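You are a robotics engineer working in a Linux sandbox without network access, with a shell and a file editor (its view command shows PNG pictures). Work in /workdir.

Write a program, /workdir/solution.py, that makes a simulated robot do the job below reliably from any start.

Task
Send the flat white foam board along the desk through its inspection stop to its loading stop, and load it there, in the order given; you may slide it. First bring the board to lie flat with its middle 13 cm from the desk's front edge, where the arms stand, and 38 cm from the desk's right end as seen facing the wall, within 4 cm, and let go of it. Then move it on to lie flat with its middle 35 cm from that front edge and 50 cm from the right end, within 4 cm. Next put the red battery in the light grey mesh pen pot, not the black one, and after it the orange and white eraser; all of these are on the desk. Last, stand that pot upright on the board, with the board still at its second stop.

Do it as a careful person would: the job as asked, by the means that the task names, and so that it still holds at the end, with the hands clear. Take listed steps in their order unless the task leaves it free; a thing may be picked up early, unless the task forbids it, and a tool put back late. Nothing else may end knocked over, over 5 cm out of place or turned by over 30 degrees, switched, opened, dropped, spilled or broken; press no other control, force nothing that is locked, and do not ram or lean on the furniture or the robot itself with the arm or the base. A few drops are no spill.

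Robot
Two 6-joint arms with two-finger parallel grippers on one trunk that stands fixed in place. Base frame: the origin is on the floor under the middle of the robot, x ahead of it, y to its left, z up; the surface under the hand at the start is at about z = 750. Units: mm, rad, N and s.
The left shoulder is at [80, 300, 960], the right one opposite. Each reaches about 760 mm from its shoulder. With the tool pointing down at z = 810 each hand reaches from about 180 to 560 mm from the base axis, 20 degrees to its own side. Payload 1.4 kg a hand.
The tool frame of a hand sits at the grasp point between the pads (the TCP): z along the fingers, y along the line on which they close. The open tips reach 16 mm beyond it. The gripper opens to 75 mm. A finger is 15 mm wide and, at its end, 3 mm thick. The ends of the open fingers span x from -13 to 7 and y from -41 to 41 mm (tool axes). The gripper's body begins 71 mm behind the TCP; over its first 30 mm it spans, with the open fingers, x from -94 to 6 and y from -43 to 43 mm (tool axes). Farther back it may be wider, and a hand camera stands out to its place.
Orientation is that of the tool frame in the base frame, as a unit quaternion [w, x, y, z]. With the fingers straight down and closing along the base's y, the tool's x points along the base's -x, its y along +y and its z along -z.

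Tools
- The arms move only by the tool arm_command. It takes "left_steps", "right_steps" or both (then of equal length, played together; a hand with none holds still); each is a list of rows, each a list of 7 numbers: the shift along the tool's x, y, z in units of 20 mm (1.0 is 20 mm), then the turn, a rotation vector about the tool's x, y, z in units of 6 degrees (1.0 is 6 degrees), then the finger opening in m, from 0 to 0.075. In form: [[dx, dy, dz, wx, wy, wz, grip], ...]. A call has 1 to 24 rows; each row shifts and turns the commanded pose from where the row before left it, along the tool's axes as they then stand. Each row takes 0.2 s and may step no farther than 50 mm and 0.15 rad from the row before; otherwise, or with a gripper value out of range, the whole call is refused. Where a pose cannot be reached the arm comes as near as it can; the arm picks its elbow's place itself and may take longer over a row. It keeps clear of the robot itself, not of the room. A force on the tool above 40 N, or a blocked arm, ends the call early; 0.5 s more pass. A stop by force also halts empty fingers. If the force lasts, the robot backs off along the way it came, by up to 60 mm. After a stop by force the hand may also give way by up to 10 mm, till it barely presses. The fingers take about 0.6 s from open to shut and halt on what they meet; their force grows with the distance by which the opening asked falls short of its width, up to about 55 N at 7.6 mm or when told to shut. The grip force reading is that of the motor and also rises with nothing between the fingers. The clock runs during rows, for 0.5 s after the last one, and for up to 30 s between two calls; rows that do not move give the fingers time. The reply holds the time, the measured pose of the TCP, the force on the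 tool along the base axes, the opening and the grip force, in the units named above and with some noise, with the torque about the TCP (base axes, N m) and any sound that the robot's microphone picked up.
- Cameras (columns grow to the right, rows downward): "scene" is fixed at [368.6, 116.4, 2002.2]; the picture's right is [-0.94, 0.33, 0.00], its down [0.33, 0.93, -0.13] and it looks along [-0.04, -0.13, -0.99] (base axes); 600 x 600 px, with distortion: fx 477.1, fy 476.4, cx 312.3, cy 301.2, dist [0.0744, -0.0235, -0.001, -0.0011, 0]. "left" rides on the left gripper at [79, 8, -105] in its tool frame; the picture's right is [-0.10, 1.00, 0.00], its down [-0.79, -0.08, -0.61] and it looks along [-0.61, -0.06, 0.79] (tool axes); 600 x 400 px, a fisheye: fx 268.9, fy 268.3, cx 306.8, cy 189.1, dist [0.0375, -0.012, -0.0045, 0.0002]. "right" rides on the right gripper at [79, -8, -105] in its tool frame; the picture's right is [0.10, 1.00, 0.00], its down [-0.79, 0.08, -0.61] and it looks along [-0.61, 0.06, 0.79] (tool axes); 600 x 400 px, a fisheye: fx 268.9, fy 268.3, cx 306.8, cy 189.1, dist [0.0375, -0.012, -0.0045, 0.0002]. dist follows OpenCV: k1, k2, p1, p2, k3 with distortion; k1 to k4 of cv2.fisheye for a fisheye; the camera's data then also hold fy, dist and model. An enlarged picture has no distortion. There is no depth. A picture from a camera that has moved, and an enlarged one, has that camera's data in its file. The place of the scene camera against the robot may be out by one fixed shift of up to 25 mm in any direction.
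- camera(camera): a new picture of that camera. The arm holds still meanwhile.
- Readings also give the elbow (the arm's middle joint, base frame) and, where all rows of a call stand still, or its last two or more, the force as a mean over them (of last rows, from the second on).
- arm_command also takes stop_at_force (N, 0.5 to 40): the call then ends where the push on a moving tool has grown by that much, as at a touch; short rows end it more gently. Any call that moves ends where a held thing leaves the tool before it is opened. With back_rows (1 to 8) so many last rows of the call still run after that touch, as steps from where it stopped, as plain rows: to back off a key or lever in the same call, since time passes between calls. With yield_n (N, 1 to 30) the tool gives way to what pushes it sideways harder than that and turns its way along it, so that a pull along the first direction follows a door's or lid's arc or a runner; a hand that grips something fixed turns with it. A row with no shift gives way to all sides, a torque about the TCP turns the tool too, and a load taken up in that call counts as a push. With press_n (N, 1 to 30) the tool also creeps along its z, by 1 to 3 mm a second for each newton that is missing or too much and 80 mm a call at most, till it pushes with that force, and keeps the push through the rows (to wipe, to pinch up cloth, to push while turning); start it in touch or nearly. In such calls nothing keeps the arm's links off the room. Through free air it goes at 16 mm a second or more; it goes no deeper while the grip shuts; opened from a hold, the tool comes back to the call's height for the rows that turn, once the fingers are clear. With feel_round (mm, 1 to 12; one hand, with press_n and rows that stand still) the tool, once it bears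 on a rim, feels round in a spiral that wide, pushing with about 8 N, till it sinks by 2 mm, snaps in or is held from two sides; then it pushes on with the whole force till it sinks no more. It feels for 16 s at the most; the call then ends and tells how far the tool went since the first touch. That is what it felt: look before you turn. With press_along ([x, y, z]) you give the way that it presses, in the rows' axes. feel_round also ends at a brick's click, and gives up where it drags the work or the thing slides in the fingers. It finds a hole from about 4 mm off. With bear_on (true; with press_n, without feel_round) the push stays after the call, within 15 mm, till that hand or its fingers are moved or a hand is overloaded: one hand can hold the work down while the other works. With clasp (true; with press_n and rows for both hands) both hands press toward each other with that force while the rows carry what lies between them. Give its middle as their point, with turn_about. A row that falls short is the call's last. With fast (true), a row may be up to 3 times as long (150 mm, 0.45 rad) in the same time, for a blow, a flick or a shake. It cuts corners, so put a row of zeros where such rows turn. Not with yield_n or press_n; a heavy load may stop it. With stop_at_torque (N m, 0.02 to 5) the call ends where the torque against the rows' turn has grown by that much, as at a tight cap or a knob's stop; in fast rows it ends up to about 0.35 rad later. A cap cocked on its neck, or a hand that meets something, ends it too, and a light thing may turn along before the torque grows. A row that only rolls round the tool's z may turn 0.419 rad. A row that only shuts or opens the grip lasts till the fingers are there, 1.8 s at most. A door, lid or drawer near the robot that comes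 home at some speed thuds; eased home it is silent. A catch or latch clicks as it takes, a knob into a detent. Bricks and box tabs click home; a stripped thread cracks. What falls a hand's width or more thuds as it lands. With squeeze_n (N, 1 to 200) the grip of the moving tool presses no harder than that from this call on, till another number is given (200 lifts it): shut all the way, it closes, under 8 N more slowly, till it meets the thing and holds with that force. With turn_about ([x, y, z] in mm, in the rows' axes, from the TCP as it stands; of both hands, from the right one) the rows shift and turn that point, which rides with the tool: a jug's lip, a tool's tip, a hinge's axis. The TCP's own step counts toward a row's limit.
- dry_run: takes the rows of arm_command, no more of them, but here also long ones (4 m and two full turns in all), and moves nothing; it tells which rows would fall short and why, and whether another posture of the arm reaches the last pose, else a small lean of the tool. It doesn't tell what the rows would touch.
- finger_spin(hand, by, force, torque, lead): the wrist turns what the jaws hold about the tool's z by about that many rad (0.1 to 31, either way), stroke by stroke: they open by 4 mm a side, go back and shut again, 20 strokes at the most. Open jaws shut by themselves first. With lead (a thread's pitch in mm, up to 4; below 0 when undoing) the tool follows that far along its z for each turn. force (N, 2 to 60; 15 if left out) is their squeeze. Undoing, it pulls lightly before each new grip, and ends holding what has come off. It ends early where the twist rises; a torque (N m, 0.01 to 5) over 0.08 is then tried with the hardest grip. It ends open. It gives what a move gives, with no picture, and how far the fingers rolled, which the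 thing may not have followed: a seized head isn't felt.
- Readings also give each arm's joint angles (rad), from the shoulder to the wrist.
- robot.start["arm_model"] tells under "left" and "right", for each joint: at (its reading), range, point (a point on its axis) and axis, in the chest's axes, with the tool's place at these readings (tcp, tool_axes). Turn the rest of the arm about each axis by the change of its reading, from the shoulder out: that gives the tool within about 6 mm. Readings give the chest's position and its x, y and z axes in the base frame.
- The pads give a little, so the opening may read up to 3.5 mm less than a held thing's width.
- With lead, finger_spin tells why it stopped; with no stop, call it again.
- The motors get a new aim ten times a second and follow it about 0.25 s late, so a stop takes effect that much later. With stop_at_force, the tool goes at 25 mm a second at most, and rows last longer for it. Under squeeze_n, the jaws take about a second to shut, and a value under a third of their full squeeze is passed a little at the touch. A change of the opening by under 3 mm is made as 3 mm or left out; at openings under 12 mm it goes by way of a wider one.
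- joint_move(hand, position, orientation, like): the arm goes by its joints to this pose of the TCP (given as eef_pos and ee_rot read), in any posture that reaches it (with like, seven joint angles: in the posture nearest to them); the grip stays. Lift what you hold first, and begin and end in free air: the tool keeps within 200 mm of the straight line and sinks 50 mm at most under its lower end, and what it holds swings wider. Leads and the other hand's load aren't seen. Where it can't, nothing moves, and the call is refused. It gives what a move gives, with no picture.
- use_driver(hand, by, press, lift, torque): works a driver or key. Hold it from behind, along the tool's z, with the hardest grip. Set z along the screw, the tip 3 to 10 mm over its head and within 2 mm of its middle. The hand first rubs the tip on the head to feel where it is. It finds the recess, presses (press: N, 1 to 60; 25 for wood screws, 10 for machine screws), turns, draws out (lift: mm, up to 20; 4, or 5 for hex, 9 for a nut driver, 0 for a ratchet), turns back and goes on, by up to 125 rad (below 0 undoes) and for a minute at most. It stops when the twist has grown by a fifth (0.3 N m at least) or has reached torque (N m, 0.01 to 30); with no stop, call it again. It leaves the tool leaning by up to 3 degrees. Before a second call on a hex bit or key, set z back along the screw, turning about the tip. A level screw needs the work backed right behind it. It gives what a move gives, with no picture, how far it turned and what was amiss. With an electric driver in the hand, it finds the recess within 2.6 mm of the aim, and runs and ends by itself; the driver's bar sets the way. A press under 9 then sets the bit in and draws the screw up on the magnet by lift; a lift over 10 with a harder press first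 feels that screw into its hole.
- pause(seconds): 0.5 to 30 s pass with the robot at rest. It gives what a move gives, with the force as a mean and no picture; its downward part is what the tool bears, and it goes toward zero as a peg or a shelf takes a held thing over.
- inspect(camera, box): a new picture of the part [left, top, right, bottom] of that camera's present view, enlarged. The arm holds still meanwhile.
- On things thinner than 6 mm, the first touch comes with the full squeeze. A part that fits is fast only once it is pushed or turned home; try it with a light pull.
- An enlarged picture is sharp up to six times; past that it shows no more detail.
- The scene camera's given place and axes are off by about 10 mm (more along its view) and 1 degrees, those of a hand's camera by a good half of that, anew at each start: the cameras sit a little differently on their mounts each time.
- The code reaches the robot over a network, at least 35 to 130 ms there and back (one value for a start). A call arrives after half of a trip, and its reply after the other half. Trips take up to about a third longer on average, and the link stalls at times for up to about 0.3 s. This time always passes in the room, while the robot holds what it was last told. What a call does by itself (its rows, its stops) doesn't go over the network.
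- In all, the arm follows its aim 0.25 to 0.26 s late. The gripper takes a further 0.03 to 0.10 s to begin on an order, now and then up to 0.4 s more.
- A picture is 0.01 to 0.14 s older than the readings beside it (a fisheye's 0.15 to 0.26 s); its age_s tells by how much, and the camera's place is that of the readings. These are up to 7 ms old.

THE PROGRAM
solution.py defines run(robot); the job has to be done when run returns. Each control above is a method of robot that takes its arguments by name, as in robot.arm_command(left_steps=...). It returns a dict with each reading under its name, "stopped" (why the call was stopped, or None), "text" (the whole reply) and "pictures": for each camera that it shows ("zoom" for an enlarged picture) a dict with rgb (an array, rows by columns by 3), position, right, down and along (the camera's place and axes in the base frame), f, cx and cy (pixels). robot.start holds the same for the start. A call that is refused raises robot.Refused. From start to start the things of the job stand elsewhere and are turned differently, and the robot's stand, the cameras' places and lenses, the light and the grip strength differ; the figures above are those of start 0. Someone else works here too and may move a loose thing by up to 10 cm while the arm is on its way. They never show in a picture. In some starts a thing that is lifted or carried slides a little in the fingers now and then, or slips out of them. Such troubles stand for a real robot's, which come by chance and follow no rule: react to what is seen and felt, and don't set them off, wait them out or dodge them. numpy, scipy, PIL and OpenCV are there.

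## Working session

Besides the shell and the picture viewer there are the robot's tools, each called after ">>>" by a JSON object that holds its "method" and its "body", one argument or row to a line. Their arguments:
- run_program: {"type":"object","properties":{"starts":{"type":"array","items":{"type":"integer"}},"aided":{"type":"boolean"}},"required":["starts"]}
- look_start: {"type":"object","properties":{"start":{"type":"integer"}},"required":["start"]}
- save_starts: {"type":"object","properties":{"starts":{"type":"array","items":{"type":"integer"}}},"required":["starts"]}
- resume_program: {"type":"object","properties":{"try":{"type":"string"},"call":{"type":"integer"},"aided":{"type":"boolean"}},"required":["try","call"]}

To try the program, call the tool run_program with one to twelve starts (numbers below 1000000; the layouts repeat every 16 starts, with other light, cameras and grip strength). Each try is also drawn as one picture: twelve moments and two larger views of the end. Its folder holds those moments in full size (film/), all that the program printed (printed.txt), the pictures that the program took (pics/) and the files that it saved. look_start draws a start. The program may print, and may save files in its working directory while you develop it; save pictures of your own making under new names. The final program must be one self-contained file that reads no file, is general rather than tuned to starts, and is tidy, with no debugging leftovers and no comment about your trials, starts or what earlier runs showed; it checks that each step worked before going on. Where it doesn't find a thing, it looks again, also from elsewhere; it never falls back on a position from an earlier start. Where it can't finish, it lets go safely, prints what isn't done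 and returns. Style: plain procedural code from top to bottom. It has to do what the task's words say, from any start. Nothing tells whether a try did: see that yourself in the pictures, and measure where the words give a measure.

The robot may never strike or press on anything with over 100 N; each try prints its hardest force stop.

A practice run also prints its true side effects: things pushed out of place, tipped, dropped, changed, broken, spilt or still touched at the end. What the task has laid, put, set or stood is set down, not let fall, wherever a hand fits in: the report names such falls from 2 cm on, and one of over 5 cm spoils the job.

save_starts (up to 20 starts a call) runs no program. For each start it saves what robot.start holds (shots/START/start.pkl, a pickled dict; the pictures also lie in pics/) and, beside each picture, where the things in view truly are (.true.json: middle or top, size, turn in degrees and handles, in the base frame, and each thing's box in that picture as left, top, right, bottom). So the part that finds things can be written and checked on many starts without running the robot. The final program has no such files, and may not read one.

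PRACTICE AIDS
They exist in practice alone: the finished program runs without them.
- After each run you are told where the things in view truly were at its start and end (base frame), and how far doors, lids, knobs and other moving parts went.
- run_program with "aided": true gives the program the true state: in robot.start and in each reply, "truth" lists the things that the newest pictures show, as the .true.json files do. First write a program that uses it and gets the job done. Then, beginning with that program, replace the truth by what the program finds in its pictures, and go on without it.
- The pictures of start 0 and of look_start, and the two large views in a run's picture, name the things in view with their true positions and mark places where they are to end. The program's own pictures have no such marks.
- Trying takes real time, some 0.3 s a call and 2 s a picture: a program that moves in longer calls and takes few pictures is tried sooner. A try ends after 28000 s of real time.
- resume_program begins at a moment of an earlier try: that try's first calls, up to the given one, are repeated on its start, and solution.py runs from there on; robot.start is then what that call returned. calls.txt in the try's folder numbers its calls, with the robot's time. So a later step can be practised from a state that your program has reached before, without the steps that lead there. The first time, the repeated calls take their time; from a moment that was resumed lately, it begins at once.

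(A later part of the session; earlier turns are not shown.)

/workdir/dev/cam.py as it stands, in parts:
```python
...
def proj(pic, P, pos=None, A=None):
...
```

View /tmp/m.png

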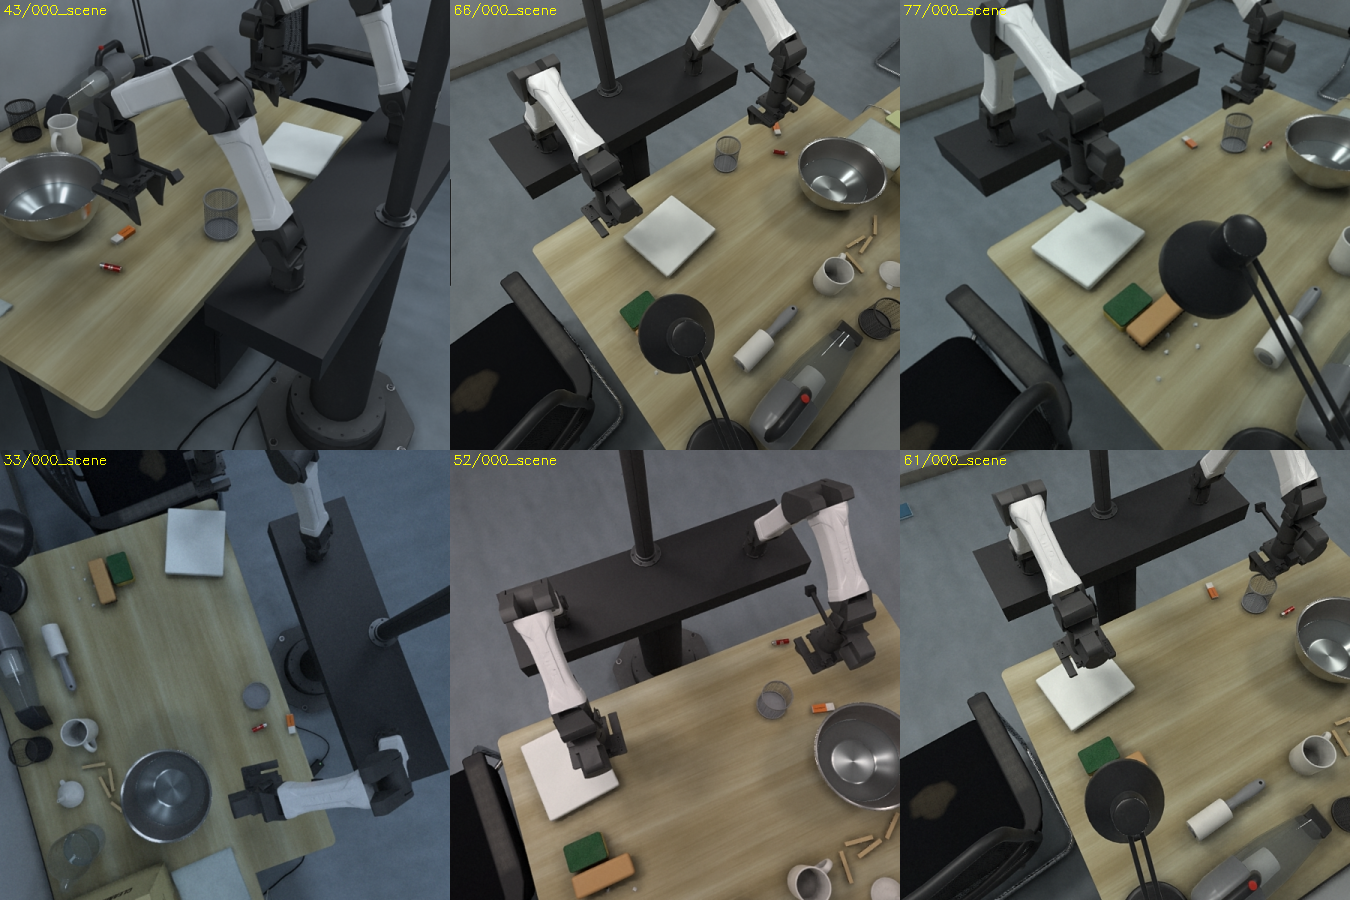

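```bash
cd /workdir/dev; cat > a3.py <<'EOF'
from cam import *
def tints(rgb):
    L = np.log(cv2.GaussianBlur(rgb.astype('f4'), (0, 0), 0.7) + 6)
    red, blue, light = L[..., 0] - L[..., 1], L[..., 2] - L[..., 1], L[..., 1]
    lit = light > np.percentile(light, 90) - 0.9
    y = red * 0.5 - blue
    lo, hi = np.percentile(y[lit], [70, 92])
    wood = lit & (y > lo) & (y < hi)
    return red - np.median(red[wood]), blue - np.median(blue[wood]), light - np.median(light[wood])
if __name__ == '__main__':
  rows=[]
  for s,c in [(33,'scene'),(43,'scene'),(52,'scene'),(4,'left'),(33,'left'),(69,'right')]:
    pic = pickle.load(open(f'../shots/{s}/start.pkl', 'rb'))['pictures'][c]
    a,b,v = tints(pic['rgb'])
    f=lambda m,lo,hi: cv2.applyColorMap(np.clip((m-lo)/(hi-lo)*255,0,255).astype('u1'),cv2.COLORMAP_TURBO)
    r=np.hstack([pic['rgb'][...,::-1],f(a,-.3,.7),f(b-.5*a,-.2,.6),f(v,-1,1)])
    rows.append(cv2.resize(r,None,fx=.55,fy=.55,interpolation=cv2.INTER_AREA))
  cv2.imwrite('/tmp/m.png',np.vstack(rows))
EOF
python3 a3.py
```

```text
(no output)
```

View /tmp/m.png

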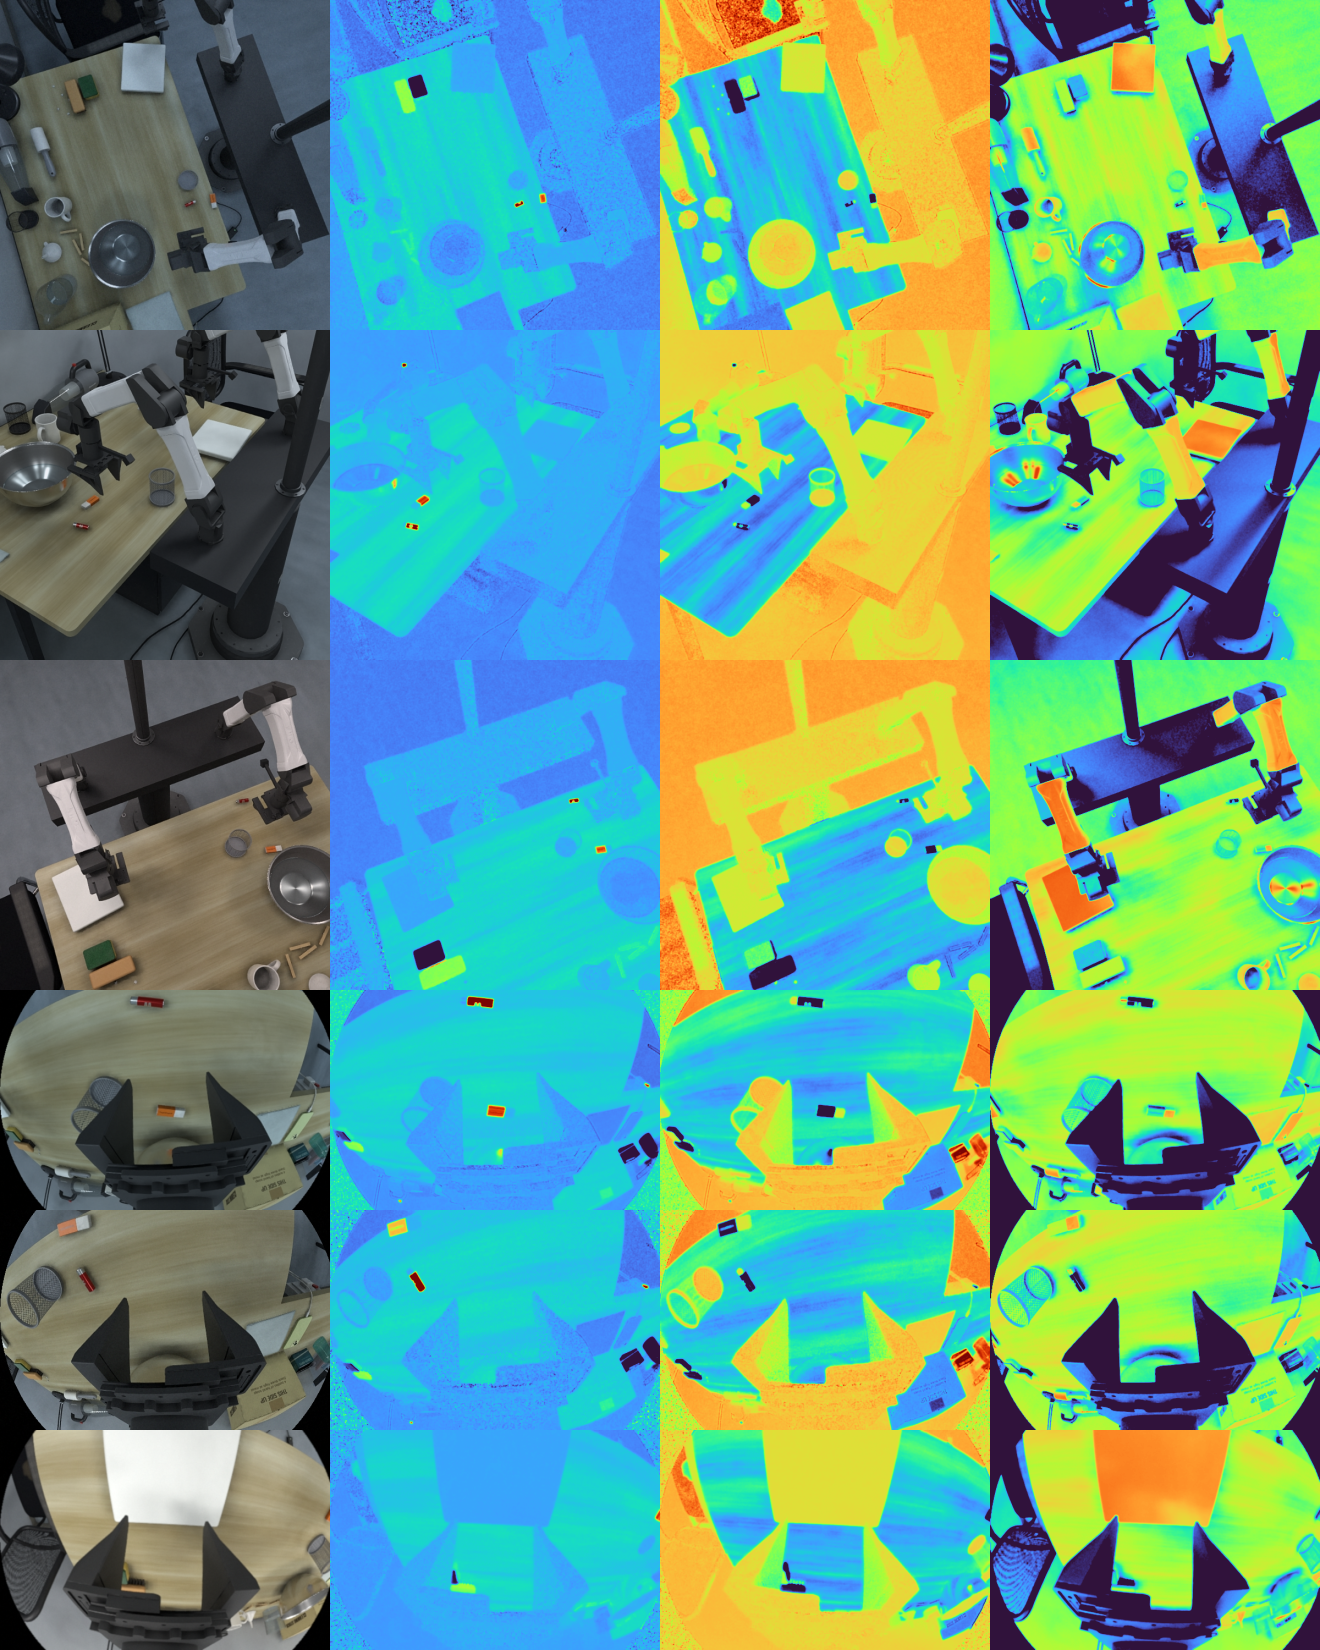

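```bash
cd /workdir/dev; ls ../runs/007_start*/pics/*.png | tr '\n' ' '; cat > a4.py <<'EOF'
from a3 import *
import glob
rows=[]
for f in ['../runs/006_start0/pics/076_left.png']+sorted(glob.glob('../runs/007_start3/pics/*left.png'))[3:7:1]:
    rgb=cv2.imread(f)[...,::-1]
    a,b,v = tints(rgb)
    g=lambda m,lo,hi: cv2.applyColorMap(np.clip((m-lo)/(hi-lo)*255,0,255).astype('u1'),cv2.COLORMAP_TURBO)
    c=lambda m:m[:260,130:430]
    rows.append(np.vstack([c(rgb[...,::-1]),c(g(b-.5*a,-.2,.6)),c(g(v,-1,1))]))
cv2.imwrite('/tmp/m.png',np.hstack(rows))
EOF
python3 a4.py
```

```text
../runs/007_start3/pics/000_left.png ../runs/007_start3/pics/000_right.png ../runs/007_start3/pics/000_scene.png ../runs/007_start3/pics/017_left.png ../runs/007_start3/pics/019_left.png ../runs/007_start3/pics/022_left.png ../runs/007_start3/pics/034_left.png ../runs/007_start3/pics/037_left.png ../runs/007_start3/pics/041_left.png ../runs/007_start3/pics/043_zoom.png ../runs/007_start9/pics/000_left.png ../runs/007_start9/pics/000_right.png ../runs/007_start9/pics/000_scene.png ../runs/007_start9/pics/011_left.png ../runs/007_start9/pics/014_left.png ../runs/007_start9/pics/017_left.png ../runs/007_start9/pics/037_left.png ../runs/007_start9/pics/039_left.png ../runs/007_start9/pics/043_left.png ../runs/007_start9/pics/046_zoom.png 
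```

View /tmp/m.png

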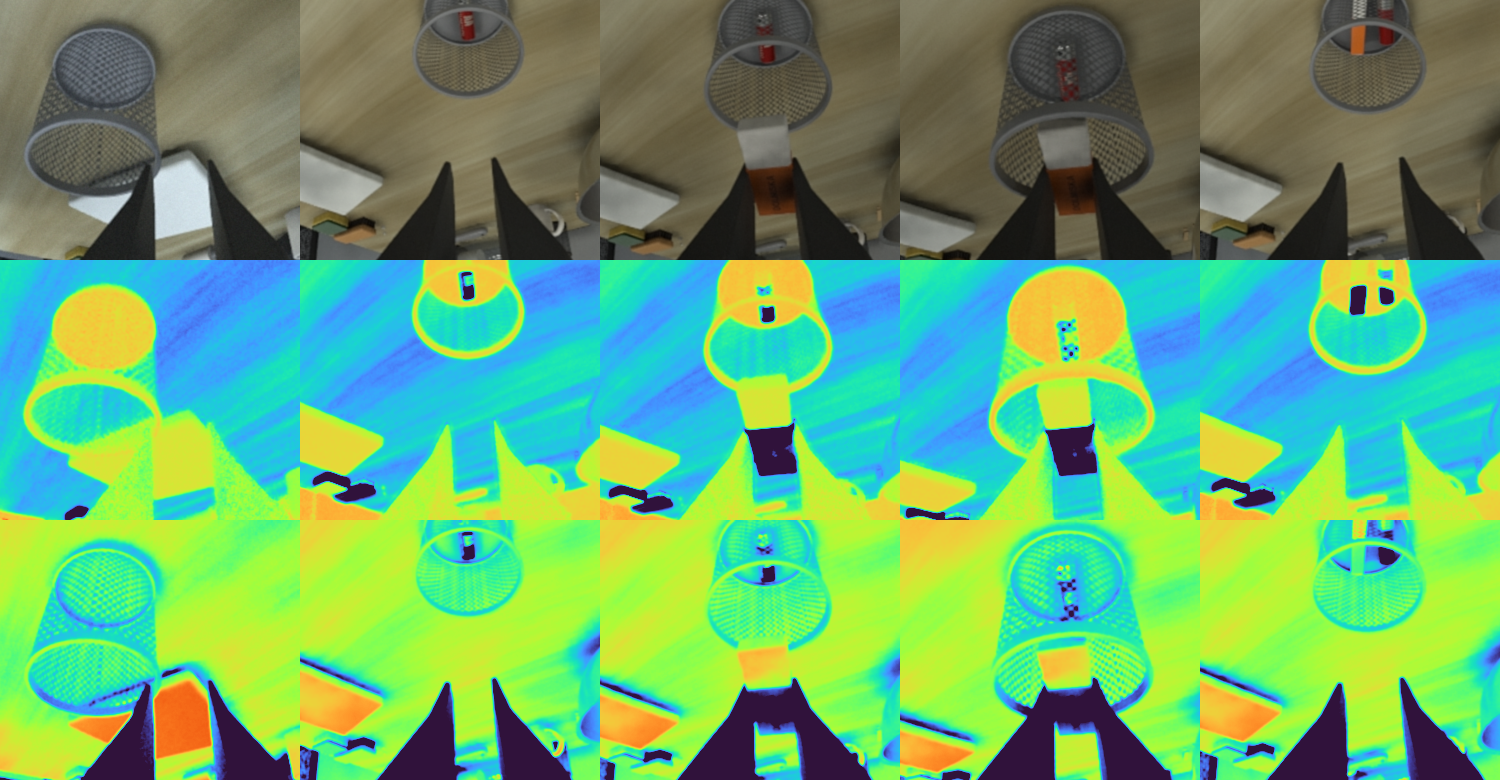

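```bash
cd /workdir/dev; cat > v0.py <<'EOF'
from cam import *
from a3 import tints
def ramp(v, lo, hi): return np.clip((v - lo) / (hi - lo), 0, 1)
def prep(pic):
    a, b, v = tints(pic['rgb'])
    grey = ramp(b - .5 * a, .08, .30); col = ramp(a, .15, .35)
    dark = ramp(-v, .9, 1.2)
    pic['wood'] = (1 - grey) * (1 - col) * (1 - dark)
    pic['odd'] = np.maximum(grey, col); pic['odd'] = pic['odd'] * (1 - dark * (1 - col)) + .4 * dark * (1 - col)
    pic['light'] = v
def samp(pic, layer, P):
    uv = proj(pic, P.reshape(-1, 3)).astype('f4').reshape(-1, P.shape[-2], 2)
    return cv2.remap(pic[layer].astype('f4'), uv[..., 0], uv[..., 1], 1, borderMode=cv2.BORDER_CONSTANT, borderValue=np.nan).reshape(P.shape[:-1])
def cem(score, x, sig, rounds=14, n=300):
    rng = np.random.default_rng(0); x = np.array(x, float); C = np.diag(np.array(sig, float) ** 2)
    for k in range(rounds):
        X = rng.multivariate_normal(x, C, n); X[0] = x
        s = score(X, k / (rounds - 1)); E = X[np.argsort(-s)[:n // 10]]
        C = .75 * (E - x).T @ (E - x) / len(E) + .25 * C; x = E.mean(0)
    return x, score(x[None], 1)[0]
def ring(c, r, cam, n=48):
    a = np.arange(n) * 2 * np.pi / n
    e = np.c_[np.cos(a), np.sin(a), 0 * a]; P = c + r * e
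    N = np.cross(np.c_[-np.sin(a), np.cos(a), 0 * a], cam - P); N /= np.linalg.norm(N, axis=1)[:, None]
    return P, N, e
def box_outline(c, size, yaw, cam, n=6):
    R = Rot.from_euler('z', yaw, degrees=True).as_matrix(); P = []; N = []
    for ax in (0, 1):
        for sg in (-1, 1):
            nn = sg * R[:, ax]; m = c + nn * size[ax] / 2
            m = m + np.array([0, 0, size[2] / 2]) * (-1 if (cam - m) @ nn > 0 else 1)
            for t in np.linspace(-.4, .4, n): P.append(m + t * size[1 - ax] * R[:, 1 - ax]); N.append(nn)
    return np.array(P), np.array(N)
def true_pose(pic, T, p, sig=(3, 3, 3, 6, 6, 6), thick=25):
    prep(pic); cam = pic['position']; Ps = []; Ns = []
    c = np.array(T['pen pot']['centre'])
    P, N, e = ring(c + [0, 0, 45.5], 39, cam); w = (3.3 * np.abs(N[:, 2]) + 1.5 * np.abs((N * e).sum(1)))[:, None]
    Ps += [P + w * N, P - w * N]; Ns += [N, -N]
    P, N, e = ring(c + [0, 0, -46], 38.5, cam); Ps.append(P); Ns.append(N)
    for n in ('eraser', 'aa battery'):
        s = np.array(T[n]['size']) * [1, 1, 1 if n == 'eraser' else .1]
        P, N = box_outline(np.array(T[n]['centre']), s, T[n]['yaw'], cam); Ps.append(P); Ns.append(N)
    if 'foam lid' in T:
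        P, N = box_outline(np.array(T['foam lid']['centre']), T['foam lid']['size'], T['foam lid']['yaw'], cam); Ps.append(P); Ns.append(N)
    P = np.vstack(Ps); N = np.vstack(Ns)
    def score(X, f):
        d = 1.5 + 8 * (1 - f) ** 2
        D = Rot.from_rotvec(np.radians(X[:, :3])).as_matrix()
        tr = lambda Q: np.einsum('bji,bnj->bni', D, Q[None] - p - X[:, None, 3:]) + p
        di = np.where(np.arange(len(P)) < 96, 1.5, min(d, 6))[:, None]
        return np.nansum(samp(pic, 'odd', tr(P - di * N)) - samp(pic, 'odd', tr(P + d * N)), 1) / len(P) - .002 * ((X / sig) ** 2).sum(1)
    return cem(score, np.zeros(6), sig, 24, 500)
if __name__ == '__main__':
    np.set_printoptions(precision=1, suppress=True, linewidth=200)
    for s in (0, 12, 5):
        for v in pickle.load(open(f'../runs/005_start{s}/views.pkl', 'rb')):
            T = {t['name']: t for t in v['truth'] if 'centre' in t}
            x, sc = true_pose(v['pic'], T, v['p']); print(s, '%.2f' % sc, 'base', x[:3], x[3:], 'tool', x[:3] @ v['R'], x[3:] @ v['R'], np.round(v['q'], 1))
EOF
time python3 v0.py
```

```text
0 0.42 base [ 2.3  3.9 -4. ] [ 3.7  9.4 -0.4] tool [-2.2  3.8  4. ] [-3.7  9.4  0.4] [0.3 0.4 0.  1.5 1.2 1.6 0.3]
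0 0.36 base [ 3.6  2.  -3.2] [-1.6  4.1  5.6] tool [-4.3  2.   2.3] [ 2.8  4.1 -5.1] [0.3 0.6 0.  1.3 1.5 1.5 0.3]
0 0.41 base [ 1.9  4.7 -4.7] [ 5.1  3.6 -0.2] tool [-5.3  2.3  3.8] [-6.2 -0.4 -1. ] [0.2 0.4 0.  1.5 1.3 1.4 0.9]
0 0.26 base [ 2.7  3.4 -3.3] [ 6.8 10.4  4.5] tool [-0.5  4.4  3.2] [ 2.  12.3 -4.3] [ 0.4  0.6  0.   1.3  1.4  1.6 -0.2]
0 0.33 base [ 3.3  3.8 -3.5] [10.1 11.6  2.1] tool [2.5 3.9 4. ] [ 9.9 11.9 -0.4] [ 0.6  0.4  0.   1.5  1.3  1.7 -0.8]
0 0.23 base [ 0.1  4.1 -4.8] [ 0.9  7.7 -1.5] tool [-4.8  0.6  4. ] [-7.9  0.6  0.1] [0.2 0.2 0.  1.8 1.1 1.4 1.6]
0 0.44 base [ 3.8  3.8 -3.6] [ 4.  12.6 -4.9] tool [-2.8  3.8  4.4] [-2.9 12.5  5.7] [ 0.5 -0.   0.   2.   0.9  1.7  0.5]
0 0.41 base [ 2.9  2.8 -3.8] [4.3 8.2 0.4] tool [-2.8  2.9  3.9] [-4.2  8.2 -0.2] [0.4 0.3 0.  1.9 0.9 1.6 0.4]
0 0.40 base [ 2.5  3.  -3.9] [2.9 7.2 0.6] tool [-2.8  3.1  3.6] [-2.8  7.2 -1. ] [0.3 0.5 0.  1.3 1.5 1.5 0.3]
0 0.43 base [ 2.3  4.1 -4. ] [ 4.4  9.7 -1. ] tool [-2.5  4.1  3.9] [-4.4  9.7  0.8] [0.3 0.4 0.  1.5 1.3 1.6 0.3]
12 0.34 base [-2.7 -1.7  0.5] [ 1.2  0.2 -6.6] tool [ 2.7 -1.7 -0.5] [-1.1  0.2  6.6] [0.1 0.3 0.  1.7 1.2 1.6 0.1]
12 0.31 base [-3.5 -3.6  0.2] [-4.2  2.4 -8.2] tool [ 3.5 -3.5  0.6] [2.1 2.3 9. ] [0.1 0.5 0.  1.4 1.4 1.6 0.1]
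12 0.44 base [-2.3 -3.   0.4] [-0.9  1.7 -6.4] tool [ 3.6 -0.8  0.3] [-1.6  1.8  6.2] [-0.1  0.4  0.   1.6  1.3  1.5  0.6]
12 0.38 base [-2.6 -1.5  1.2] [ 0.3 -2.6 -8.3] tool [ 1.2 -2.8 -1. ] [-3.2 -1.8  7.9] [ 0.2  0.4  0.   1.6  1.3  1.6 -0.5]
12 0.32 base [-4.7 -0.4  0.5] [-1.6  1.  -9.3] tool [ 0.5 -4.7 -0.4] [-0.4 -1.5  9.4] [ 0.3  0.3  0.   1.8  1.2  1.7 -1.1]
12 0.44 base [-1.7 -3.1  0.1] [-4.3  1.3 -4.8] tool [3.3 1.1 0.5] [-1.3  4.5  4.6] [-0.1  0.2  0.   1.8  1.2  1.4  1.2]
12 0.30 base [-2.3 -1.  -0.2] [ 2.6 -0.3 -2.6] tool [ 2.3 -1.  -0.4] [-1.8 -0.3  3.2] [ 0.1 -0.2  0.   2.2  0.9  1.6  0.1]
12 0.24 base [-3.1  0.9 -0.2] [3.  0.  0.3] tool [3.1 0.9 0.2] [-3.   0.  -0.3] [0.1 0.2 0.  2.  0.9 1.6 0.1]
12 0.32 base [-2.1 -2.8  0.8] [-2.7 -2.4 -7.4] tool [ 2.2 -2.8 -0.5] [ 1.6 -2.5  7.7] [0.1 0.4 0.  1.4 1.5 1.6 0.1]
12 0.33 base [-2.7 -1.3  0.3] [ 2.6 -0.9 -6.6] tool [ 2.7 -1.3 -0.2] [-2.7 -0.8  6.6] [0.1 0.3 0.  1.7 1.2 1.6 0.1]
5 0.36 base [ 2.9 -1.9 -2.9] [-15.8   6.3   4.5] tool [-2.9 -1.9  3. ] [15.7  6.3 -4.8] [0.2 0.5 0.  1.3 1.3 1.6 0.2]
5 0.35 base [ 1.9 -2.1 -3.7] [-11.9   4.2   6.7] tool [-2.6 -2.1  3.3] [12.9  4.3 -4.4] [0.2 0.7 0.  1.1 1.5 1.5 0.2]
5 0.38 base [ 2.5 -2.4 -3.5] [-15.9  -4.5   3.5] tool [-1.1 -3.5  3.3] [15.5  6.6 -0.4] [0.1 0.6 0.  1.3 1.4 1.4 0.7]
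5 0.41 base [ 2.7 -2.2 -2.9] [-3.9  7.2  8.1] tool [-3.9 -0.   2.3] [ 8.8  3.1 -6.7] [ 0.3  0.7  0.   1.1  1.5  1.6 -0.4]
5 0.33 base [ 2.1 -2.9 -2.1] [ 3.4  7.5 10.5] tool [-3.5  1.5  1.5] [ 8.5  4.6 -9.2] [ 0.4  0.5  0.   1.4  1.3  1.7 -1. ]
5 0.40 base [ 2.5 -1.9 -2.8] [-13.9 -12.8   3.9] tool [ 0.9 -2.8  3.1] [15.7 11.2 -1.5] [0.  0.4 0.  1.6 1.2 1.4 1.4]
5 0.40 base [ 2.9 -2.1 -1.3] [-15.2   3.2   0.6] tool [-2.5 -2.1  2. ] [14.5  3.5 -4.5] [0.2 0.1 0.  1.9 0.9 1.6 0.2]
5 0.39 base [ 2.6 -2.6 -2.4] [-13.2   3.3   4.8] tool [-2.6 -2.6  2.4] [13.1  3.2 -5. ] [0.2 0.4 0.  1.7 1.  1.6 0.2]
5 0.37 base [ 1.6 -1.9 -3.6] [-10.5   5.9   6. ] tool [-2.1 -1.9  3.4] [11.1  5.8 -4.6] [0.2 0.6 0.  1.1 1.5 1.6 0.2]
5 0.35 base [ 2.4 -1.3 -3.2] [-13.5   4.    3.7] tool [-2.4 -1.3  3.1] [13.6  4.  -3.5] [0.2 0.6 0.  1.3 1.3 1.6 0.2]
real	0m28.304s
user	0m53.239s
sys	0m2.278s
```

```bash
cd /workdir/dev; cat > p1_head.py <<'EOF'
"""Slide the foam board through its two stops, fill the grey pen pot and stand it on the board.

The scene camera maps the desk, and each hand is registered to that map through its own camera.
Lengths are in mm and angles in degrees. A tool pose is [x, y, z, yaw, pitch, roll], where zero
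angles point the fingers straight down and a positive pitch swings them away from the robot.
"""
import itertools

import cv2
import numpy as np
from scipy.spatial.transform import Rotation

DESK_Z = 750.0
DESK_THICKNESS = 25.0
STOPS = {"inspection stop": (130.0, 380.0), "loading stop": (350.0, 500.0)}
BOARD = np.array([215.0, 190.0, 28.0])
POT_RADIUS, POT_HEIGHT = 39.0, 98.0
BOWL_RADIUS, BOWL_HEIGHT = 130.0, 125.0
ITEMS = {
    "battery": {"size": np.array([50.0, 14.5, 14.5]), "colour": "red", "coloured": 39.0},
    "eraser": {"size": np.array([62.0, 22.0, 12.0]), "colour": "orange", "coloured": 41.0},
}
UP = np.array([0.0, 0.0, 1.0])
EOF
cat > p2_vision.py <<'EOF'


# ---------------------------------------------------------------- pictures

def ramp(value, low, high):
    return np.clip((value - low) / (high - low), 0, 1)


def unit(vectors):
    return vectors / np.linalg.norm(vectors, axis=-1, keepdims=True)


def heading(yaw):
    return np.array([np.cos(np.radians(yaw)), np.sin(np.radians(yaw)), 0.0])


def turn(degrees):
    return Rotation.from_rotvec(degrees, degrees=True).as_matrix()


def develop(picture):
    """Camera data and colour layers (0 to 1) of a picture, with the desk's wood as the reference."""
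    log = np.log(cv2.GaussianBlur(picture["rgb"].astype(np.float32), (0, 0), 0.7) + 6)
    warm, blue, light = log[..., 0] - log[..., 1], log[..., 2] - log[..., 1], log[..., 1]
    yellow = 0.5 * warm - blue
    lit = light > np.percentile(light, 90) - 1.1
    top = np.percentile(yellow[lit & (warm < np.median(warm[lit]) + 0.25)], 95)
    wood = lit & (yellow > top - 0.15) & (yellow < top)
    warm, blue, light, yellow = (m - np.median(m[wood]) for m in (warm, blue, light, yellow))
    grey, dark, bright = ramp(-yellow, 0.08, 0.28), ramp(-light, 0.9, 1.25), ramp(light, 0.1, 0.35)
    coloured = ramp(warm, 0.15, 0.35) * ramp(light + warm, -1.9, -1.5)
    orange = ramp((0.35 - blue) / np.maximum(warm + 0.1, 0.1), 0.35, 0.65)
    odd = np.maximum(grey, coloured)
    unknown = dark * (1 - coloured)
    view = {key: picture[key] for key in ("f", "cx", "cy", "fy", "dist", "model") if key in picture}
    view["eye"] = np.array(picture["position"], float)
    view["axes"] = np.array([picture["right"], picture["down"], picture["along"]], float)
    view["layers"] = {
        "wood": (1 - odd) * (1 - ramp(-light, 1.3, 1.7)),
        "odd": odd * (1 - unknown) + 0.3 * unknown,
        "white": grey * bright,
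        "mesh": np.maximum(grey * (1 - ramp(light, 0.15, 0.35)), coloured) * (1 - unknown) + 0.3 * unknown,
        "red": coloured * (1 - orange),
        "orange": coloured * orange,
        "light": light,
    }
    return view


def project(view, points):
    """Pixel columns and rows of points given in the map's frame."""
    local = (points - view["eye"]).astype(np.float32) @ view["axes"].T.astype(np.float32)
    x, y, z = local[..., 0], local[..., 1], local[..., 2]
    k = [float(value) for value in view.get("dist", np.zeros(5))]
    if view.get("model") == "fisheye":
        radius = np.hypot(x, y) + 1e-6
        angle = np.arctan2(radius, z)
        a2 = np.minimum(angle * angle, 1.7)
        gain = angle * (1 + a2 * (k[0] + a2 * (k[1] + a2 * (k[2] + a2 * k[3])))) / radius
        x, y = x * gain, y * gain
    else:
        x, y = x / np.maximum(z, 1), y / np.maximum(z, 1)
        r2 = np.minimum(x * x + y * y, 1.5)
        gain = 1 + r2 * (k[0] + r2 * (k[1] + r2 * k[4]))
        x, y = (x * gain + 2 * k[2] * x * y + k[3] * (r2 + 2 * x * x),
                y * gain + 2 * k[3] * x * y + k[2] * (r2 + 2 * y * y))
    return float(view["cx"]) + float(view["f"]) * x, float(view["cy"]) + float(view.get("fy", view["f"])) * y


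def sample(view, layer, points):
    """A layer's values at a two-dimensional array of points; the picture's border continues outward."""
    columns, rows = project(view, points)
    return cv2.remap(view["layers"][layer], columns, rows, cv2.INTER_LINEAR, borderMode=cv2.BORDER_REPLICATE)


def in_view(view, points, margin=2):
    columns, rows = project(view, points)
    height, width = view["layers"]["wood"].shape
    inside = (columns > margin) & (columns < width - margin) & (rows > margin) & (rows < height - margin)
    if view.get("model") == "fisheye":
        inside &= np.hypot(columns - view["cx"], rows - view["cy"]) < 0.48 * width - margin
    return inside


def grid(xs, ys, z):
    x, y = np.meshgrid(xs, ys, indexing="ij")
    return np.dstack([x, y, np.full(x.shape, z)])


# ---------------------------------------------------------------- shapes
# A shape is a list of probes (layer, points, weights); where it matches, the weighted sum is near 1.

def edge_probes(layer, points, outward, gaps, share=1.0):
    """Probes that expect the layer on the inner side of an outline and not on its outer side."""
    inner = np.vstack([points - gap * outward for gap, _ in gaps])
    outer = np.vstack([points + gap * outward for _, gap in gaps])
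    return layer, np.vstack([inner, outer]), np.repeat([share, -share], len(inner)) / len(inner)


def box_outline(centre, yaw, size, eye, count):
    """Points on the silhouette of a lying box, and their outward directions."""
    points, outward = [], []
    for side in range(4):
        normal, along = heading(yaw + 90 * side), heading(yaw + 90 * side + 90)
        middle = centre + normal * size[side % 2] / 2
        middle = middle - UP * size[2] / 2 * np.sign((eye - middle) @ normal)
        points += [middle + step * size[1 - side % 2] * along for step in np.linspace(-0.42, 0.42, count)]
        outward += [normal] * count
    return np.array(points), np.array(outward)


def ring_outline(centre, radius, eye, count):
    """Points on a level circle, and their outward directions across the line of sight."""
    radial = np.array([heading(angle) for angle in np.arange(count) * 360 / count])
    points = centre + radius * radial
    return points, unit(np.cross(np.cross(UP, radial), eye - points))


def board_shape(board, eye, gaps=(1.5, 4, 12)):
    centre = board["at"] + UP * BOARD[2] / 2
    top = box_outline(centre + UP * 13, board["yaw"], BOARD * [1, 1, 0], eye, 10)
    whole = box_outline(centre, board["yaw"], BOARD, eye, 10)
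    return [edge_probes("white", *top, [(gap, gap) for gap in gaps], 0.4),
            edge_probes("wood", whole[0], -whole[1], [(gap, gap) for gap in gaps], 0.6)]


def pot_shape(pot, eye, gaps=(1.5, 4, 8)):
    """Probes about the rim and the floor, weighted by how much of the pot each line of sight meets."""
    rim, across_rim = ring_outline(pot["at"] + UP * (POT_HEIGHT - 3.5), POT_RADIUS, eye, 40)
    floor, across_floor = ring_outline(pot["at"] + UP * 3, POT_RADIUS, eye, 28)
    points = [rim + step * across_rim for step in (-1.2, 0, 1.2)]
    points += [rim + sign * (gap + 3.2) * across_rim for gap in gaps[:2] for sign in (-1, 1)]
    points += [floor + sign * gap * across_floor for gap in gaps for sign in (-1, 1)]
    points = np.vstack(points)
    origin, rays = eye - pot["at"], points - eye
    on_floor = origin + rays * ((3 - origin[2]) / rays[:, 2:])
    solid, clear = np.hypot(on_floor[:, 0], on_floor[:, 1]) < POT_RADIUS, np.ones(len(points))
    a, b = (rays[:, :2] ** 2).sum(1), rays[:, :2] @ origin[:2]
    spread = b * b - a * (origin[:2] @ origin[:2] - POT_RADIUS ** 2)
    for sign in (-1, 1):
        height = origin[2] + rays[:, 2] * (-b + sign * np.sqrt(np.maximum(spread, 0))) / a
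        clear *= np.where((spread > 0) & (height > 0) & (height < POT_HEIGHT), 0.68, 1)
    solid[:3 * len(rim)] = True
    expected = np.where(solid, 1, 1 - clear)
    weights = expected - expected.mean()
    return [("mesh", points, weights / (weights @ expected))]


def bowl_shape(bowl, eye, gaps=(2, 6, 15)):
    rim, across = ring_outline(bowl["at"] + UP * (BOWL_HEIGHT - 2), BOWL_RADIUS, eye, 48)
    return [edge_probes("wood", rim, -across, [(gap, gap) for gap in gaps])]


def item_shape(name, item, eye):
    """The item's outline, and that of its coloured part; its yaw points to the pale end."""
    size, length = item["size"], ITEMS[name]["coloured"]
    centre = item["at"] + UP * size[2] / 2
    flat = [1, 1, 0.2 if name == "battery" else 1]
    whole = box_outline(centre, item["yaw"], size * flat, eye, 7)
    part = box_outline(centre - heading(item["yaw"]) * (size[0] - length - 2) / 2, item["yaw"],
                       np.r_[length, size[1:]] * flat, eye, 7)
    gaps = [(1.2, 1.2), (3, 3), (5, 7)]
    return [edge_probes("odd", *whole, gaps, 0.4), edge_probes(ITEMS[name]["colour"], *part, gaps, 0.6)]


def desk_edge(desk, side, eye, gaps=(2, 6, 16)):
    """The desk's front edge (side 0) or its right end (side 1); its "at" is the corner between them."""
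    inward, along = heading(desk["yaw"] + 90 * side), heading(desk["yaw"] + 90 - 90 * side)
    points = desk["at"] + np.arange(25, (1100, 620)[side], 15)[:, None] * along
    if (eye - desk["at"]) @ inward < 0:
        points = points - UP * DESK_THICKNESS
    return [edge_probes("wood", points, np.tile(-inward, (len(points), 1)), [(gap, gap) for gap in gaps])]


# ---------------------------------------------------------------- fitting

def match(view, shape, pivot, moves):
    """How well a shape matches after each move: a shift, and a rotation vector about the pivot."""
    scores = np.zeros(len(moves))
    for first in range(0, len(moves), 1000):
        part = moves[first:first + 1000]
        turns = turn(part[:, 3:]).transpose(0, 2, 1).astype(np.float32)
        shifts = (pivot + part[:, None, :3]).astype(np.float32)
        for layer, points, weights in shape:
            moved = (points - pivot).astype(np.float32) @ turns + shifts
            scores[first:first + 1000] += sample(view, layer, moved) @ weights
    return scores


def settle(view, shape, pivot, spread, stiffness=(0,) * 6, rounds=14, count=200):
    """The move that matches best, by a shrinking random search; stiffness holds its parts toward zero."""
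    random = np.random.default_rng(0)
    best, cover = np.zeros(6), np.diag(np.square(spread, dtype=float))
    for _ in range(rounds):
        moves = random.multivariate_normal(best, cover, count)
        moves[0] = best
        scores = match(view, shape, pivot, moves) - 0.01 * np.square(moves * stiffness).sum(1)
        elite = moves[np.argsort(-scores)[:count // 10]]
        cover = 0.75 * (elite - best).T @ (elite - best) / len(elite) + 0.25 * cover
        best = elite.mean(0)
    return best, match(view, shape, pivot, best[None])[0]


def sweep(view, shape, thing, places, yaws=(0,), keep=1):
    """The thing at the best matching few of many places and turns, each 40 mm from the better ones."""
    moves = np.array([[*(place - thing["at"]), 0, 0, yaw] for place in places for yaw in yaws])
    scores, found = match(view, shape, thing["at"], moves), []
    for _ in range(keep):
        move = moves[np.argmax(scores)]
        found.append(moved_by(thing, move, scores.max()))
        scores[np.linalg.norm(moves[:, :2] - move[:2], axis=1) < 40] = -9
    return found


def moved_by(thing, move, score):
    return {**thing, "at": thing["at"] + move[:3], "yaw": thing.get("yaw", 0) + move[5], "score": score}


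def places_in(view, area, z, step):
    """Places of an area (x from, x to, y from, y to) that the picture shows."""
    places = grid(np.arange(area[0], area[1] + 1, step), np.arange(area[2], area[3] + 1, step), z).reshape(-1, 3)
    return places[in_view(view, places)]


def around(place, reach):
    return place[0] - reach, place[0] + reach, place[1] - reach, place[1] + reach


def find_desk(view):
    """The desk's front right corner and its turn, with a score for each of the two edges."""
    desk = {"at": np.array([260.0, -570.0, DESK_Z]), "yaw": 0.0}
    for side, yaws in ((0, np.arange(-9, 9.1, 0.75)), (1, (0,)), (0, (0,))):
        shifts = np.arange(-260, 261, 4)[:, None] * heading(desk["yaw"] + 90 * side)
        desk = sweep(view, desk_edge(desk, side, view["eye"], (4, 10, 20)), desk, desk["at"] + shifts, yaws)[0]
    shape = desk_edge(desk, 0, view["eye"]) + desk_edge(desk, 1, view["eye"])
    desk = moved_by(desk, *settle(view, shape, desk["at"], (4, 4, 0, 0, 0, 0.5)))
    desk["edges"] = [match(view, desk_edge(desk, side, view["eye"]), desk["at"], np.zeros((1, 6)))[0] for side in (0, 1)]
    return desk


def find_board(view, area, slack=0.0):
    """The board; slack is the doubt about the camera's tilt in degrees."""
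    places = places_in(view, area, DESK_Z, 12)
    if len(places) == 0:
        return None
    white = sample(view, "white", places[:, None] + UP * BOARD[2] + grid((-50, 0, 50), (-50, 0, 50), 0).reshape(-1, 3))
    places = places[white.mean(1) > 0.3]
    if len(places) == 0:
        return None
    board = {"at": places.mean(0), "yaw": 0.0}
    board = sweep(view, board_shape(board, view["eye"], (12,)), board, places, np.arange(0, 180, 7.5))[0]
    fits = []
    for yaw in (board["yaw"], board["yaw"] + 90):
        fit = {**board, "yaw": yaw}
        for reach in (8, 2):
            spread = (reach, reach, 2 * slack, slack, slack, reach / 2)
            firm = 1 / max(slack, 0.1)
            move, score = settle(view, board_shape(fit, view["eye"]), fit["at"], spread, (0, 0, firm / 3, firm, firm, 0))
            fit = moved_by(fit, move, score)
            fit["at"][2] = DESK_Z
        fits.append(fit)
    board = max(fits, key=lambda fit: fit["score"])
    return board


def find_pot(view, area, z, slack=0.0):
    """The grey pot standing at height z; slack is the doubt about the camera's tilt in degrees."""
    places = places_in(view, area, z, 6)
    if len(places) == 0:
        return None
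    disc = np.vstack([ring_outline(np.zeros(3), radius, UP * 1000, 10)[0] for radius in (15, 30)])
    places = places[sample(view, "mesh", places[:, None] + disc).mean(1) > 0.45]
    if len(places) == 0:
        return None
    pot = {"at": places.mean(0)}
    fits = []
    for pot in sweep(view, pot_shape(pot, view["eye"], (4, 8)), pot, places, keep=3):
        firm = 1 / max(slack, 0.1)
        for reach in (5, 2):
            rim = pot["at"] + UP * POT_HEIGHT
            move, score = settle(view, pot_shape(pot, view["eye"]), rim, (reach, reach, 2 * slack, slack, slack, 0),
                                 (0, 0, firm / 3, firm, firm, 0))
            pot = {"at": pot["at"] + move[:3] * [1, 1, 0], "rim": rim + move[:3], "tilt": move[3:], "score": score}
        fits.append(pot)
    return max(fits, key=lambda fit: fit["score"])


def find_bowl(view, area):
    places = places_in(view, area, DESK_Z, 10)
    bowl = {"at": places.mean(0)}
    bowl = sweep(view, bowl_shape(bowl, view["eye"], (10,)), bowl, places)[0]
    return moved_by(bowl, *settle(view, bowl_shape(bowl, view["eye"]), bowl["at"], (6, 6, 0, 0, 0, 0)))


def colour_spots(view, colour, area, z):
    """Middles of the patches of a colour on a level plane, largest first."""
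    plane = grid(np.arange(area[0], area[1], 1.5), np.arange(area[2], area[3], 1.5), z)
    mask = ((sample(view, colour, plane) > 0.5) & in_view(view, plane)).astype(np.uint8)
    mask = cv2.morphologyEx(mask, cv2.MORPH_CLOSE, np.ones((7, 7), np.uint8))
    count, labels, stats, _ = cv2.connectedComponentsWithStats(mask)
    sizes = stats[:, cv2.CC_STAT_AREA] * 1.5 ** 2
    return [plane[labels == n].mean(0) for n in sorted(range(1, count), key=lambda n: -sizes[n]) if 50 < sizes[n] < 3000]


def find_item(view, name, area, z=DESK_Z):
    fits = []
    sizes = [ITEMS[name]["size"]] + ([ITEMS[name]["size"][[0, 2, 1]]] if name == "eraser" else [])
    for spot, size in itertools.product(colour_spots(view, ITEMS[name]["colour"], area, z + 10)[:4], sizes):
        item = {"at": np.r_[spot[:2], z], "yaw": 0.0, "size": size}
        places = grid(*(item["at"][:2, None] + np.arange(-18, 19, 3)), z).reshape(-1, 3)
        item = sweep(view, item_shape(name, item, item["at"] + UP * 1000), item, places, np.arange(0, 360, 15))[0]
        fits.append(moved_by(item, *settle(view, item_shape(name, item, view["eye"]), item["at"], (3, 3, 0, 0, 0, 6))))
    return max(fits, key=lambda fit: fit["score"], default=None)
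EOF
cat > t1.py <<'EOF'
import sys, json, pickle, time
exec(open('p1_head.py').read() + open('p2_vision.py').read())
np.set_printoptions(precision=0, suppress=True, linewidth=200)
def truth(s):
    T = {}
    for c in ('scene', 'left', 'right'):
        for t in json.load(open(f'../shots/{s}/pics/000_{c}.true.json'))['things']:
            if 'centre' in t or 'desk' in t['name']: T[t['name']] = t
    return T
if __name__ == '__main__':
  for s in eval(sys.argv[1]):
    d = pickle.load(open(f'../shots/{s}/start.pkl', 'rb')); T = truth(s); t0 = time.time()
    v = develop(d['pictures']['scene'])
    desk = find_desk(v); c0 = np.array(T['desk front strip']['top']) - [135, 600, 0]
    R = turn([0, 0, -desk['yaw']]); A = (desk['at'][0], desk['at'][0] + 480, desk['at'][1], desk['at'][1] + 1150)
    out = f"{s} desk {(desk['at']-c0)[:2]} {desk['yaw']:.1f} {desk['edges'][0]:.2f} {desk['edges'][1]:.2f}"
    for n, f in (('foam lid', find_board(v, A)), ('pen pot', find_pot(v, A, DESK_Z)), ('water bowl', find_bowl(v, (A[0], A[1] + 100, A[2], A[3]))), ('aa battery', find_item(v, 'battery', A)), ('eraser', find_item(v, 'eraser', A))):
        if f is None: out += f' | {n[:4]} none'; continue
        e = R @ (f['at'] - desk['at']) - (np.array(T[n]['centre']) - c0)
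        out += f" | {n[:4]} {e[:2]} {f['score']:.2f}"
        if n in ('foam lid', 'aa battery', 'eraser'):
            m = 180 if n == 'foam lid' else 360
            out += f" {(f['yaw'] - desk['yaw'] - T[n]['yaw'] + m / 2) % m - m / 2:.0f}"
    print(out, '%.1fs' % (time.time() - t0), flush=True)
EOF
OMP_NUM_THREADS=1 python3 t1.py "list(range(20))+[33,43,52,61,66,77]"
```

```text
0 desk [-27.  13.] -0.2 0.66 0.89 | foam [1. 2.] 0.29 -1 | pen  [ 4. 10.] 0.63 | wate [10. 12.] 0.60 | aa b [ 7. 23.] 0.48 3 | eras [ 4. 13.] 0.65 0 1.8s
1 desk [-29. -20.] -0.7 0.62 0.69 | foam [ 2. -1.] 0.48 1 | pen  [3. 2.] 0.62 | wate [3. 4.] 0.65 | aa b [2. 2.] 0.61 -180 | eras [1. 0.] 0.52 1 1.7s
2 desk [-1.  9.] 0.5 0.76 0.62 | foam [-1. -2.] 0.54 -0 | pen  [-0. -7.] 0.49 | wate [ 1. -8.] 0.72 | aa b [-1. -8.] 0.66 179 | eras [-0. -5.] 0.63 -2 1.9s
3 desk [ 6. 22.] -0.7 0.67 0.94 | foam [ 3. -1.] 0.51 -0 | pen  [2. 3.] 0.66 | wate [9. 8.] 0.67 | aa b [ 2. 11.] 0.42 175 | eras [3. 6.] 0.66 -0 1.7s
4 desk [ -0. -13.] -0.6 0.78 0.91 | foam [ 2. -1.] 0.47 -0 | pen  [2. 5.] 0.68 | wate [5. 9.] 0.69 | aa b [1. 7.] 0.56 179 | eras [ 4. 11.] 0.50 0 1.8s
5 desk [-29.   1.] 0.2 0.58 0.91 | foam [1. 3.] 0.26 0 | pen  [ 7. 13.] 0.65 | wate [14. 16.] 0.64 | aa b [11. 30.] 0.37 -1 | eras [ 5. 13.] 0.65 -1 1.6s
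6 desk [ 8. -4.] 0.7 0.58 0.69 | foam [ 0. -1.] 0.29 1 | pen  [ -0. -10.] 0.67 | wate [ -7. -10.] 0.60 | aa b [ -4. -17.] 0.36 -180 | eras [  3. -14.] 0.48 0 1.8s
7 desk [ 7. 24.] 1.4 0.74 0.66 | foam [-2. -8.] 0.48 -1 | pen  [  1. -10.] 0.69 | wate [  4. -11.] 0.70 | aa b [-1. -3.] 0.62 179 | eras [ 3. -6.] 0.51 -0 2.2s
8 desk [10. 11.] 0.2 0.69 0.68 | foam [ 1. -3.] 0.41 -1 | pen  [3. 2.] 0.67 | wate [5. 4.] 0.73 | aa b [3. 6.] 0.67 179 | eras [3. 3.] 0.64 1 1.8s
9 desk [-22. -16.] -0.8 0.79 0.66 | foam [ 5. -0.] 0.49 -0 | pen  [ 3. 12.] 0.74 | wate [ 7. 13.] 0.46 | aa b [ 2. 14.] 0.67 179 | eras [ 2. 11.] 0.61 -2 1.8s
10 desk [-32.  12.] -0.6 0.72 0.47 | foam [ 2. -8.] 0.49 -0 | pen  [ 5. -1.] 0.61 | wate [ 9. -1.] 0.65 | aa b [3. 2.] 0.61 -179 | eras [ 3. -0.] 0.61 0 1.6s
11 desk [ 28. -11.] 1.0 0.58 0.51 | foam [1. 0.] 0.53 -0 | pen  [1. 3.] 0.66 | wate [5. 5.] 0.66 | aa b [22. -6.] 0.22 105 | eras [4. 5.] 0.47 0 1.7s
12 desk [  1. -25.] 0.4 0.56 0.90 | foam [293. 971.] 0.32 -70 | pen  [ 1. -1.] 0.63 | wate [-2. -0.] 0.64 | aa b [ 1. -3.] 0.50 -179 | eras [ 2. -2.] 0.54 2 2.0s
13 desk [  6. -15.] -1.0 0.77 0.94 | foam [ 3. -0.] 0.59 0 | pen  [3. 9.] 0.55 | wate [ 8. 12.] 0.71 | aa b [ 3. 13.] 0.64 -179 | eras [1. 7.] 0.69 -0 1.8s
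14 desk [ 10. -11.] -1.1 0.75 0.94 | foam [ 2. -0.] 0.47 -1 | pen  [2. 6.] 0.75 | wate [4. 8.] 0.76 | aa b [3. 5.] 0.70 -179 | eras [1. 6.] 0.69 0 1.6s
15 desk [ -9. -15.] 0.1 0.72 0.91 | foam [4. 1.] 0.47 -0 | pen  [3. 9.] 0.69 | wate [ 7. 13.] 0.69 | aa b [ 2. 11.] 0.56 179 | eras [ 3. 11.] 0.61 -2 2.0s
16 desk [ -8. -16.] -2.0 0.63 0.67 | foam [2. 4.] 0.36 -0 | pen  [ 2. 11.] 0.65 | wate [13. 18.] 0.55 | aa b [ 6. 27.] 0.50 -0 | eras [ 2. 16.] 0.64 -0 2.1s
17 desk [10.  5.] -0.0 0.67 0.76 | foam [3. 1.] 0.57 1 | pen  [-1.  6.] 0.60 | wate [ 9. 11.] 0.65 | aa b [2. 8.] 0.67 179 | eras [-0.  7.] 0.58 0 1.5s
18 desk [-19. -22.] -0.4 0.72 0.53 | foam [7. 8.] 0.65 0 | pen  [ 4. 17.] 0.63 | wate [13. 23.] 0.58 | aa b [26. 14.] 0.29 96 | eras [ 4. 25.] 0.61 1 1.4s
19 desk [ 27. -24.] 0.0 0.69 0.93 | foam [3. 1.] 0.62 -0 | pen  [-2.  3.] 0.69 | wate [1. 8.] 0.74 | aa b [-3.  4.] 0.38 175 | eras [-0.  3.] 0.66 -0 1.7s
33 desk [ -2. -20.] 0.9 0.66 0.83 | foam [2. 2.] 0.52 0 | pen  [ 5. 18.] 0.61 | wate [12. 21.] 0.69 | aa b [ 6. 19.] 0.69 179 | eras [ 3. 19.] 0.61 -3 1.9s
43 desk [ 28. -32.] 0.3 0.54 0.47 | foam [-2.  6.] 0.38 0 | pen  [ 0. 11.] 0.71 | wate [12. 11.] 0.48 | aa b [ 5. 19.] 0.69 -178 | eras [ 5. 16.] 0.60 -1 2.1s
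52 desk [ 3. -1.] -0.1 0.72 0.69 | foam [ 6. -1.] 0.51 -0 | pen  [ 5. 14.] 0.67 | wate [ 9. 16.] 0.45 | aa b [ 2. 18.] 0.63 179 | eras [ 8. 20.] 0.58 0 1.8s
61 desk [-20.  22.] -0.8 0.61 0.91 | foam [8. 1.] 0.46 0 | pen  [ 7. 25.] 0.48 | wate [13. 26.] 0.43 | aa b [ 9. 33.] 0.54 -179 | eras [-3. 23.] 0.52 -0 1.7s
66 desk [-26.  12.] -0.4 0.59 0.93 | foam [ 4. -1.] 0.56 0 | pen  [2. 1.] 0.54 | wate [6. 3.] 0.55 | aa b [3. 0.] 0.60 177 | eras [ 6. -4.] 0.31 -7 2.2s
77 desk [-7.  5.] -0.1 0.61 0.92 | foam [ 4. -5.] 0.48 0 | pen  [1. 4.] 0.51 | wate [3. 4.] 0.45 | aa b [ 2. 10.] 0.36 -176 | eras [5. 0.] 0.39 -2 1.5s
```

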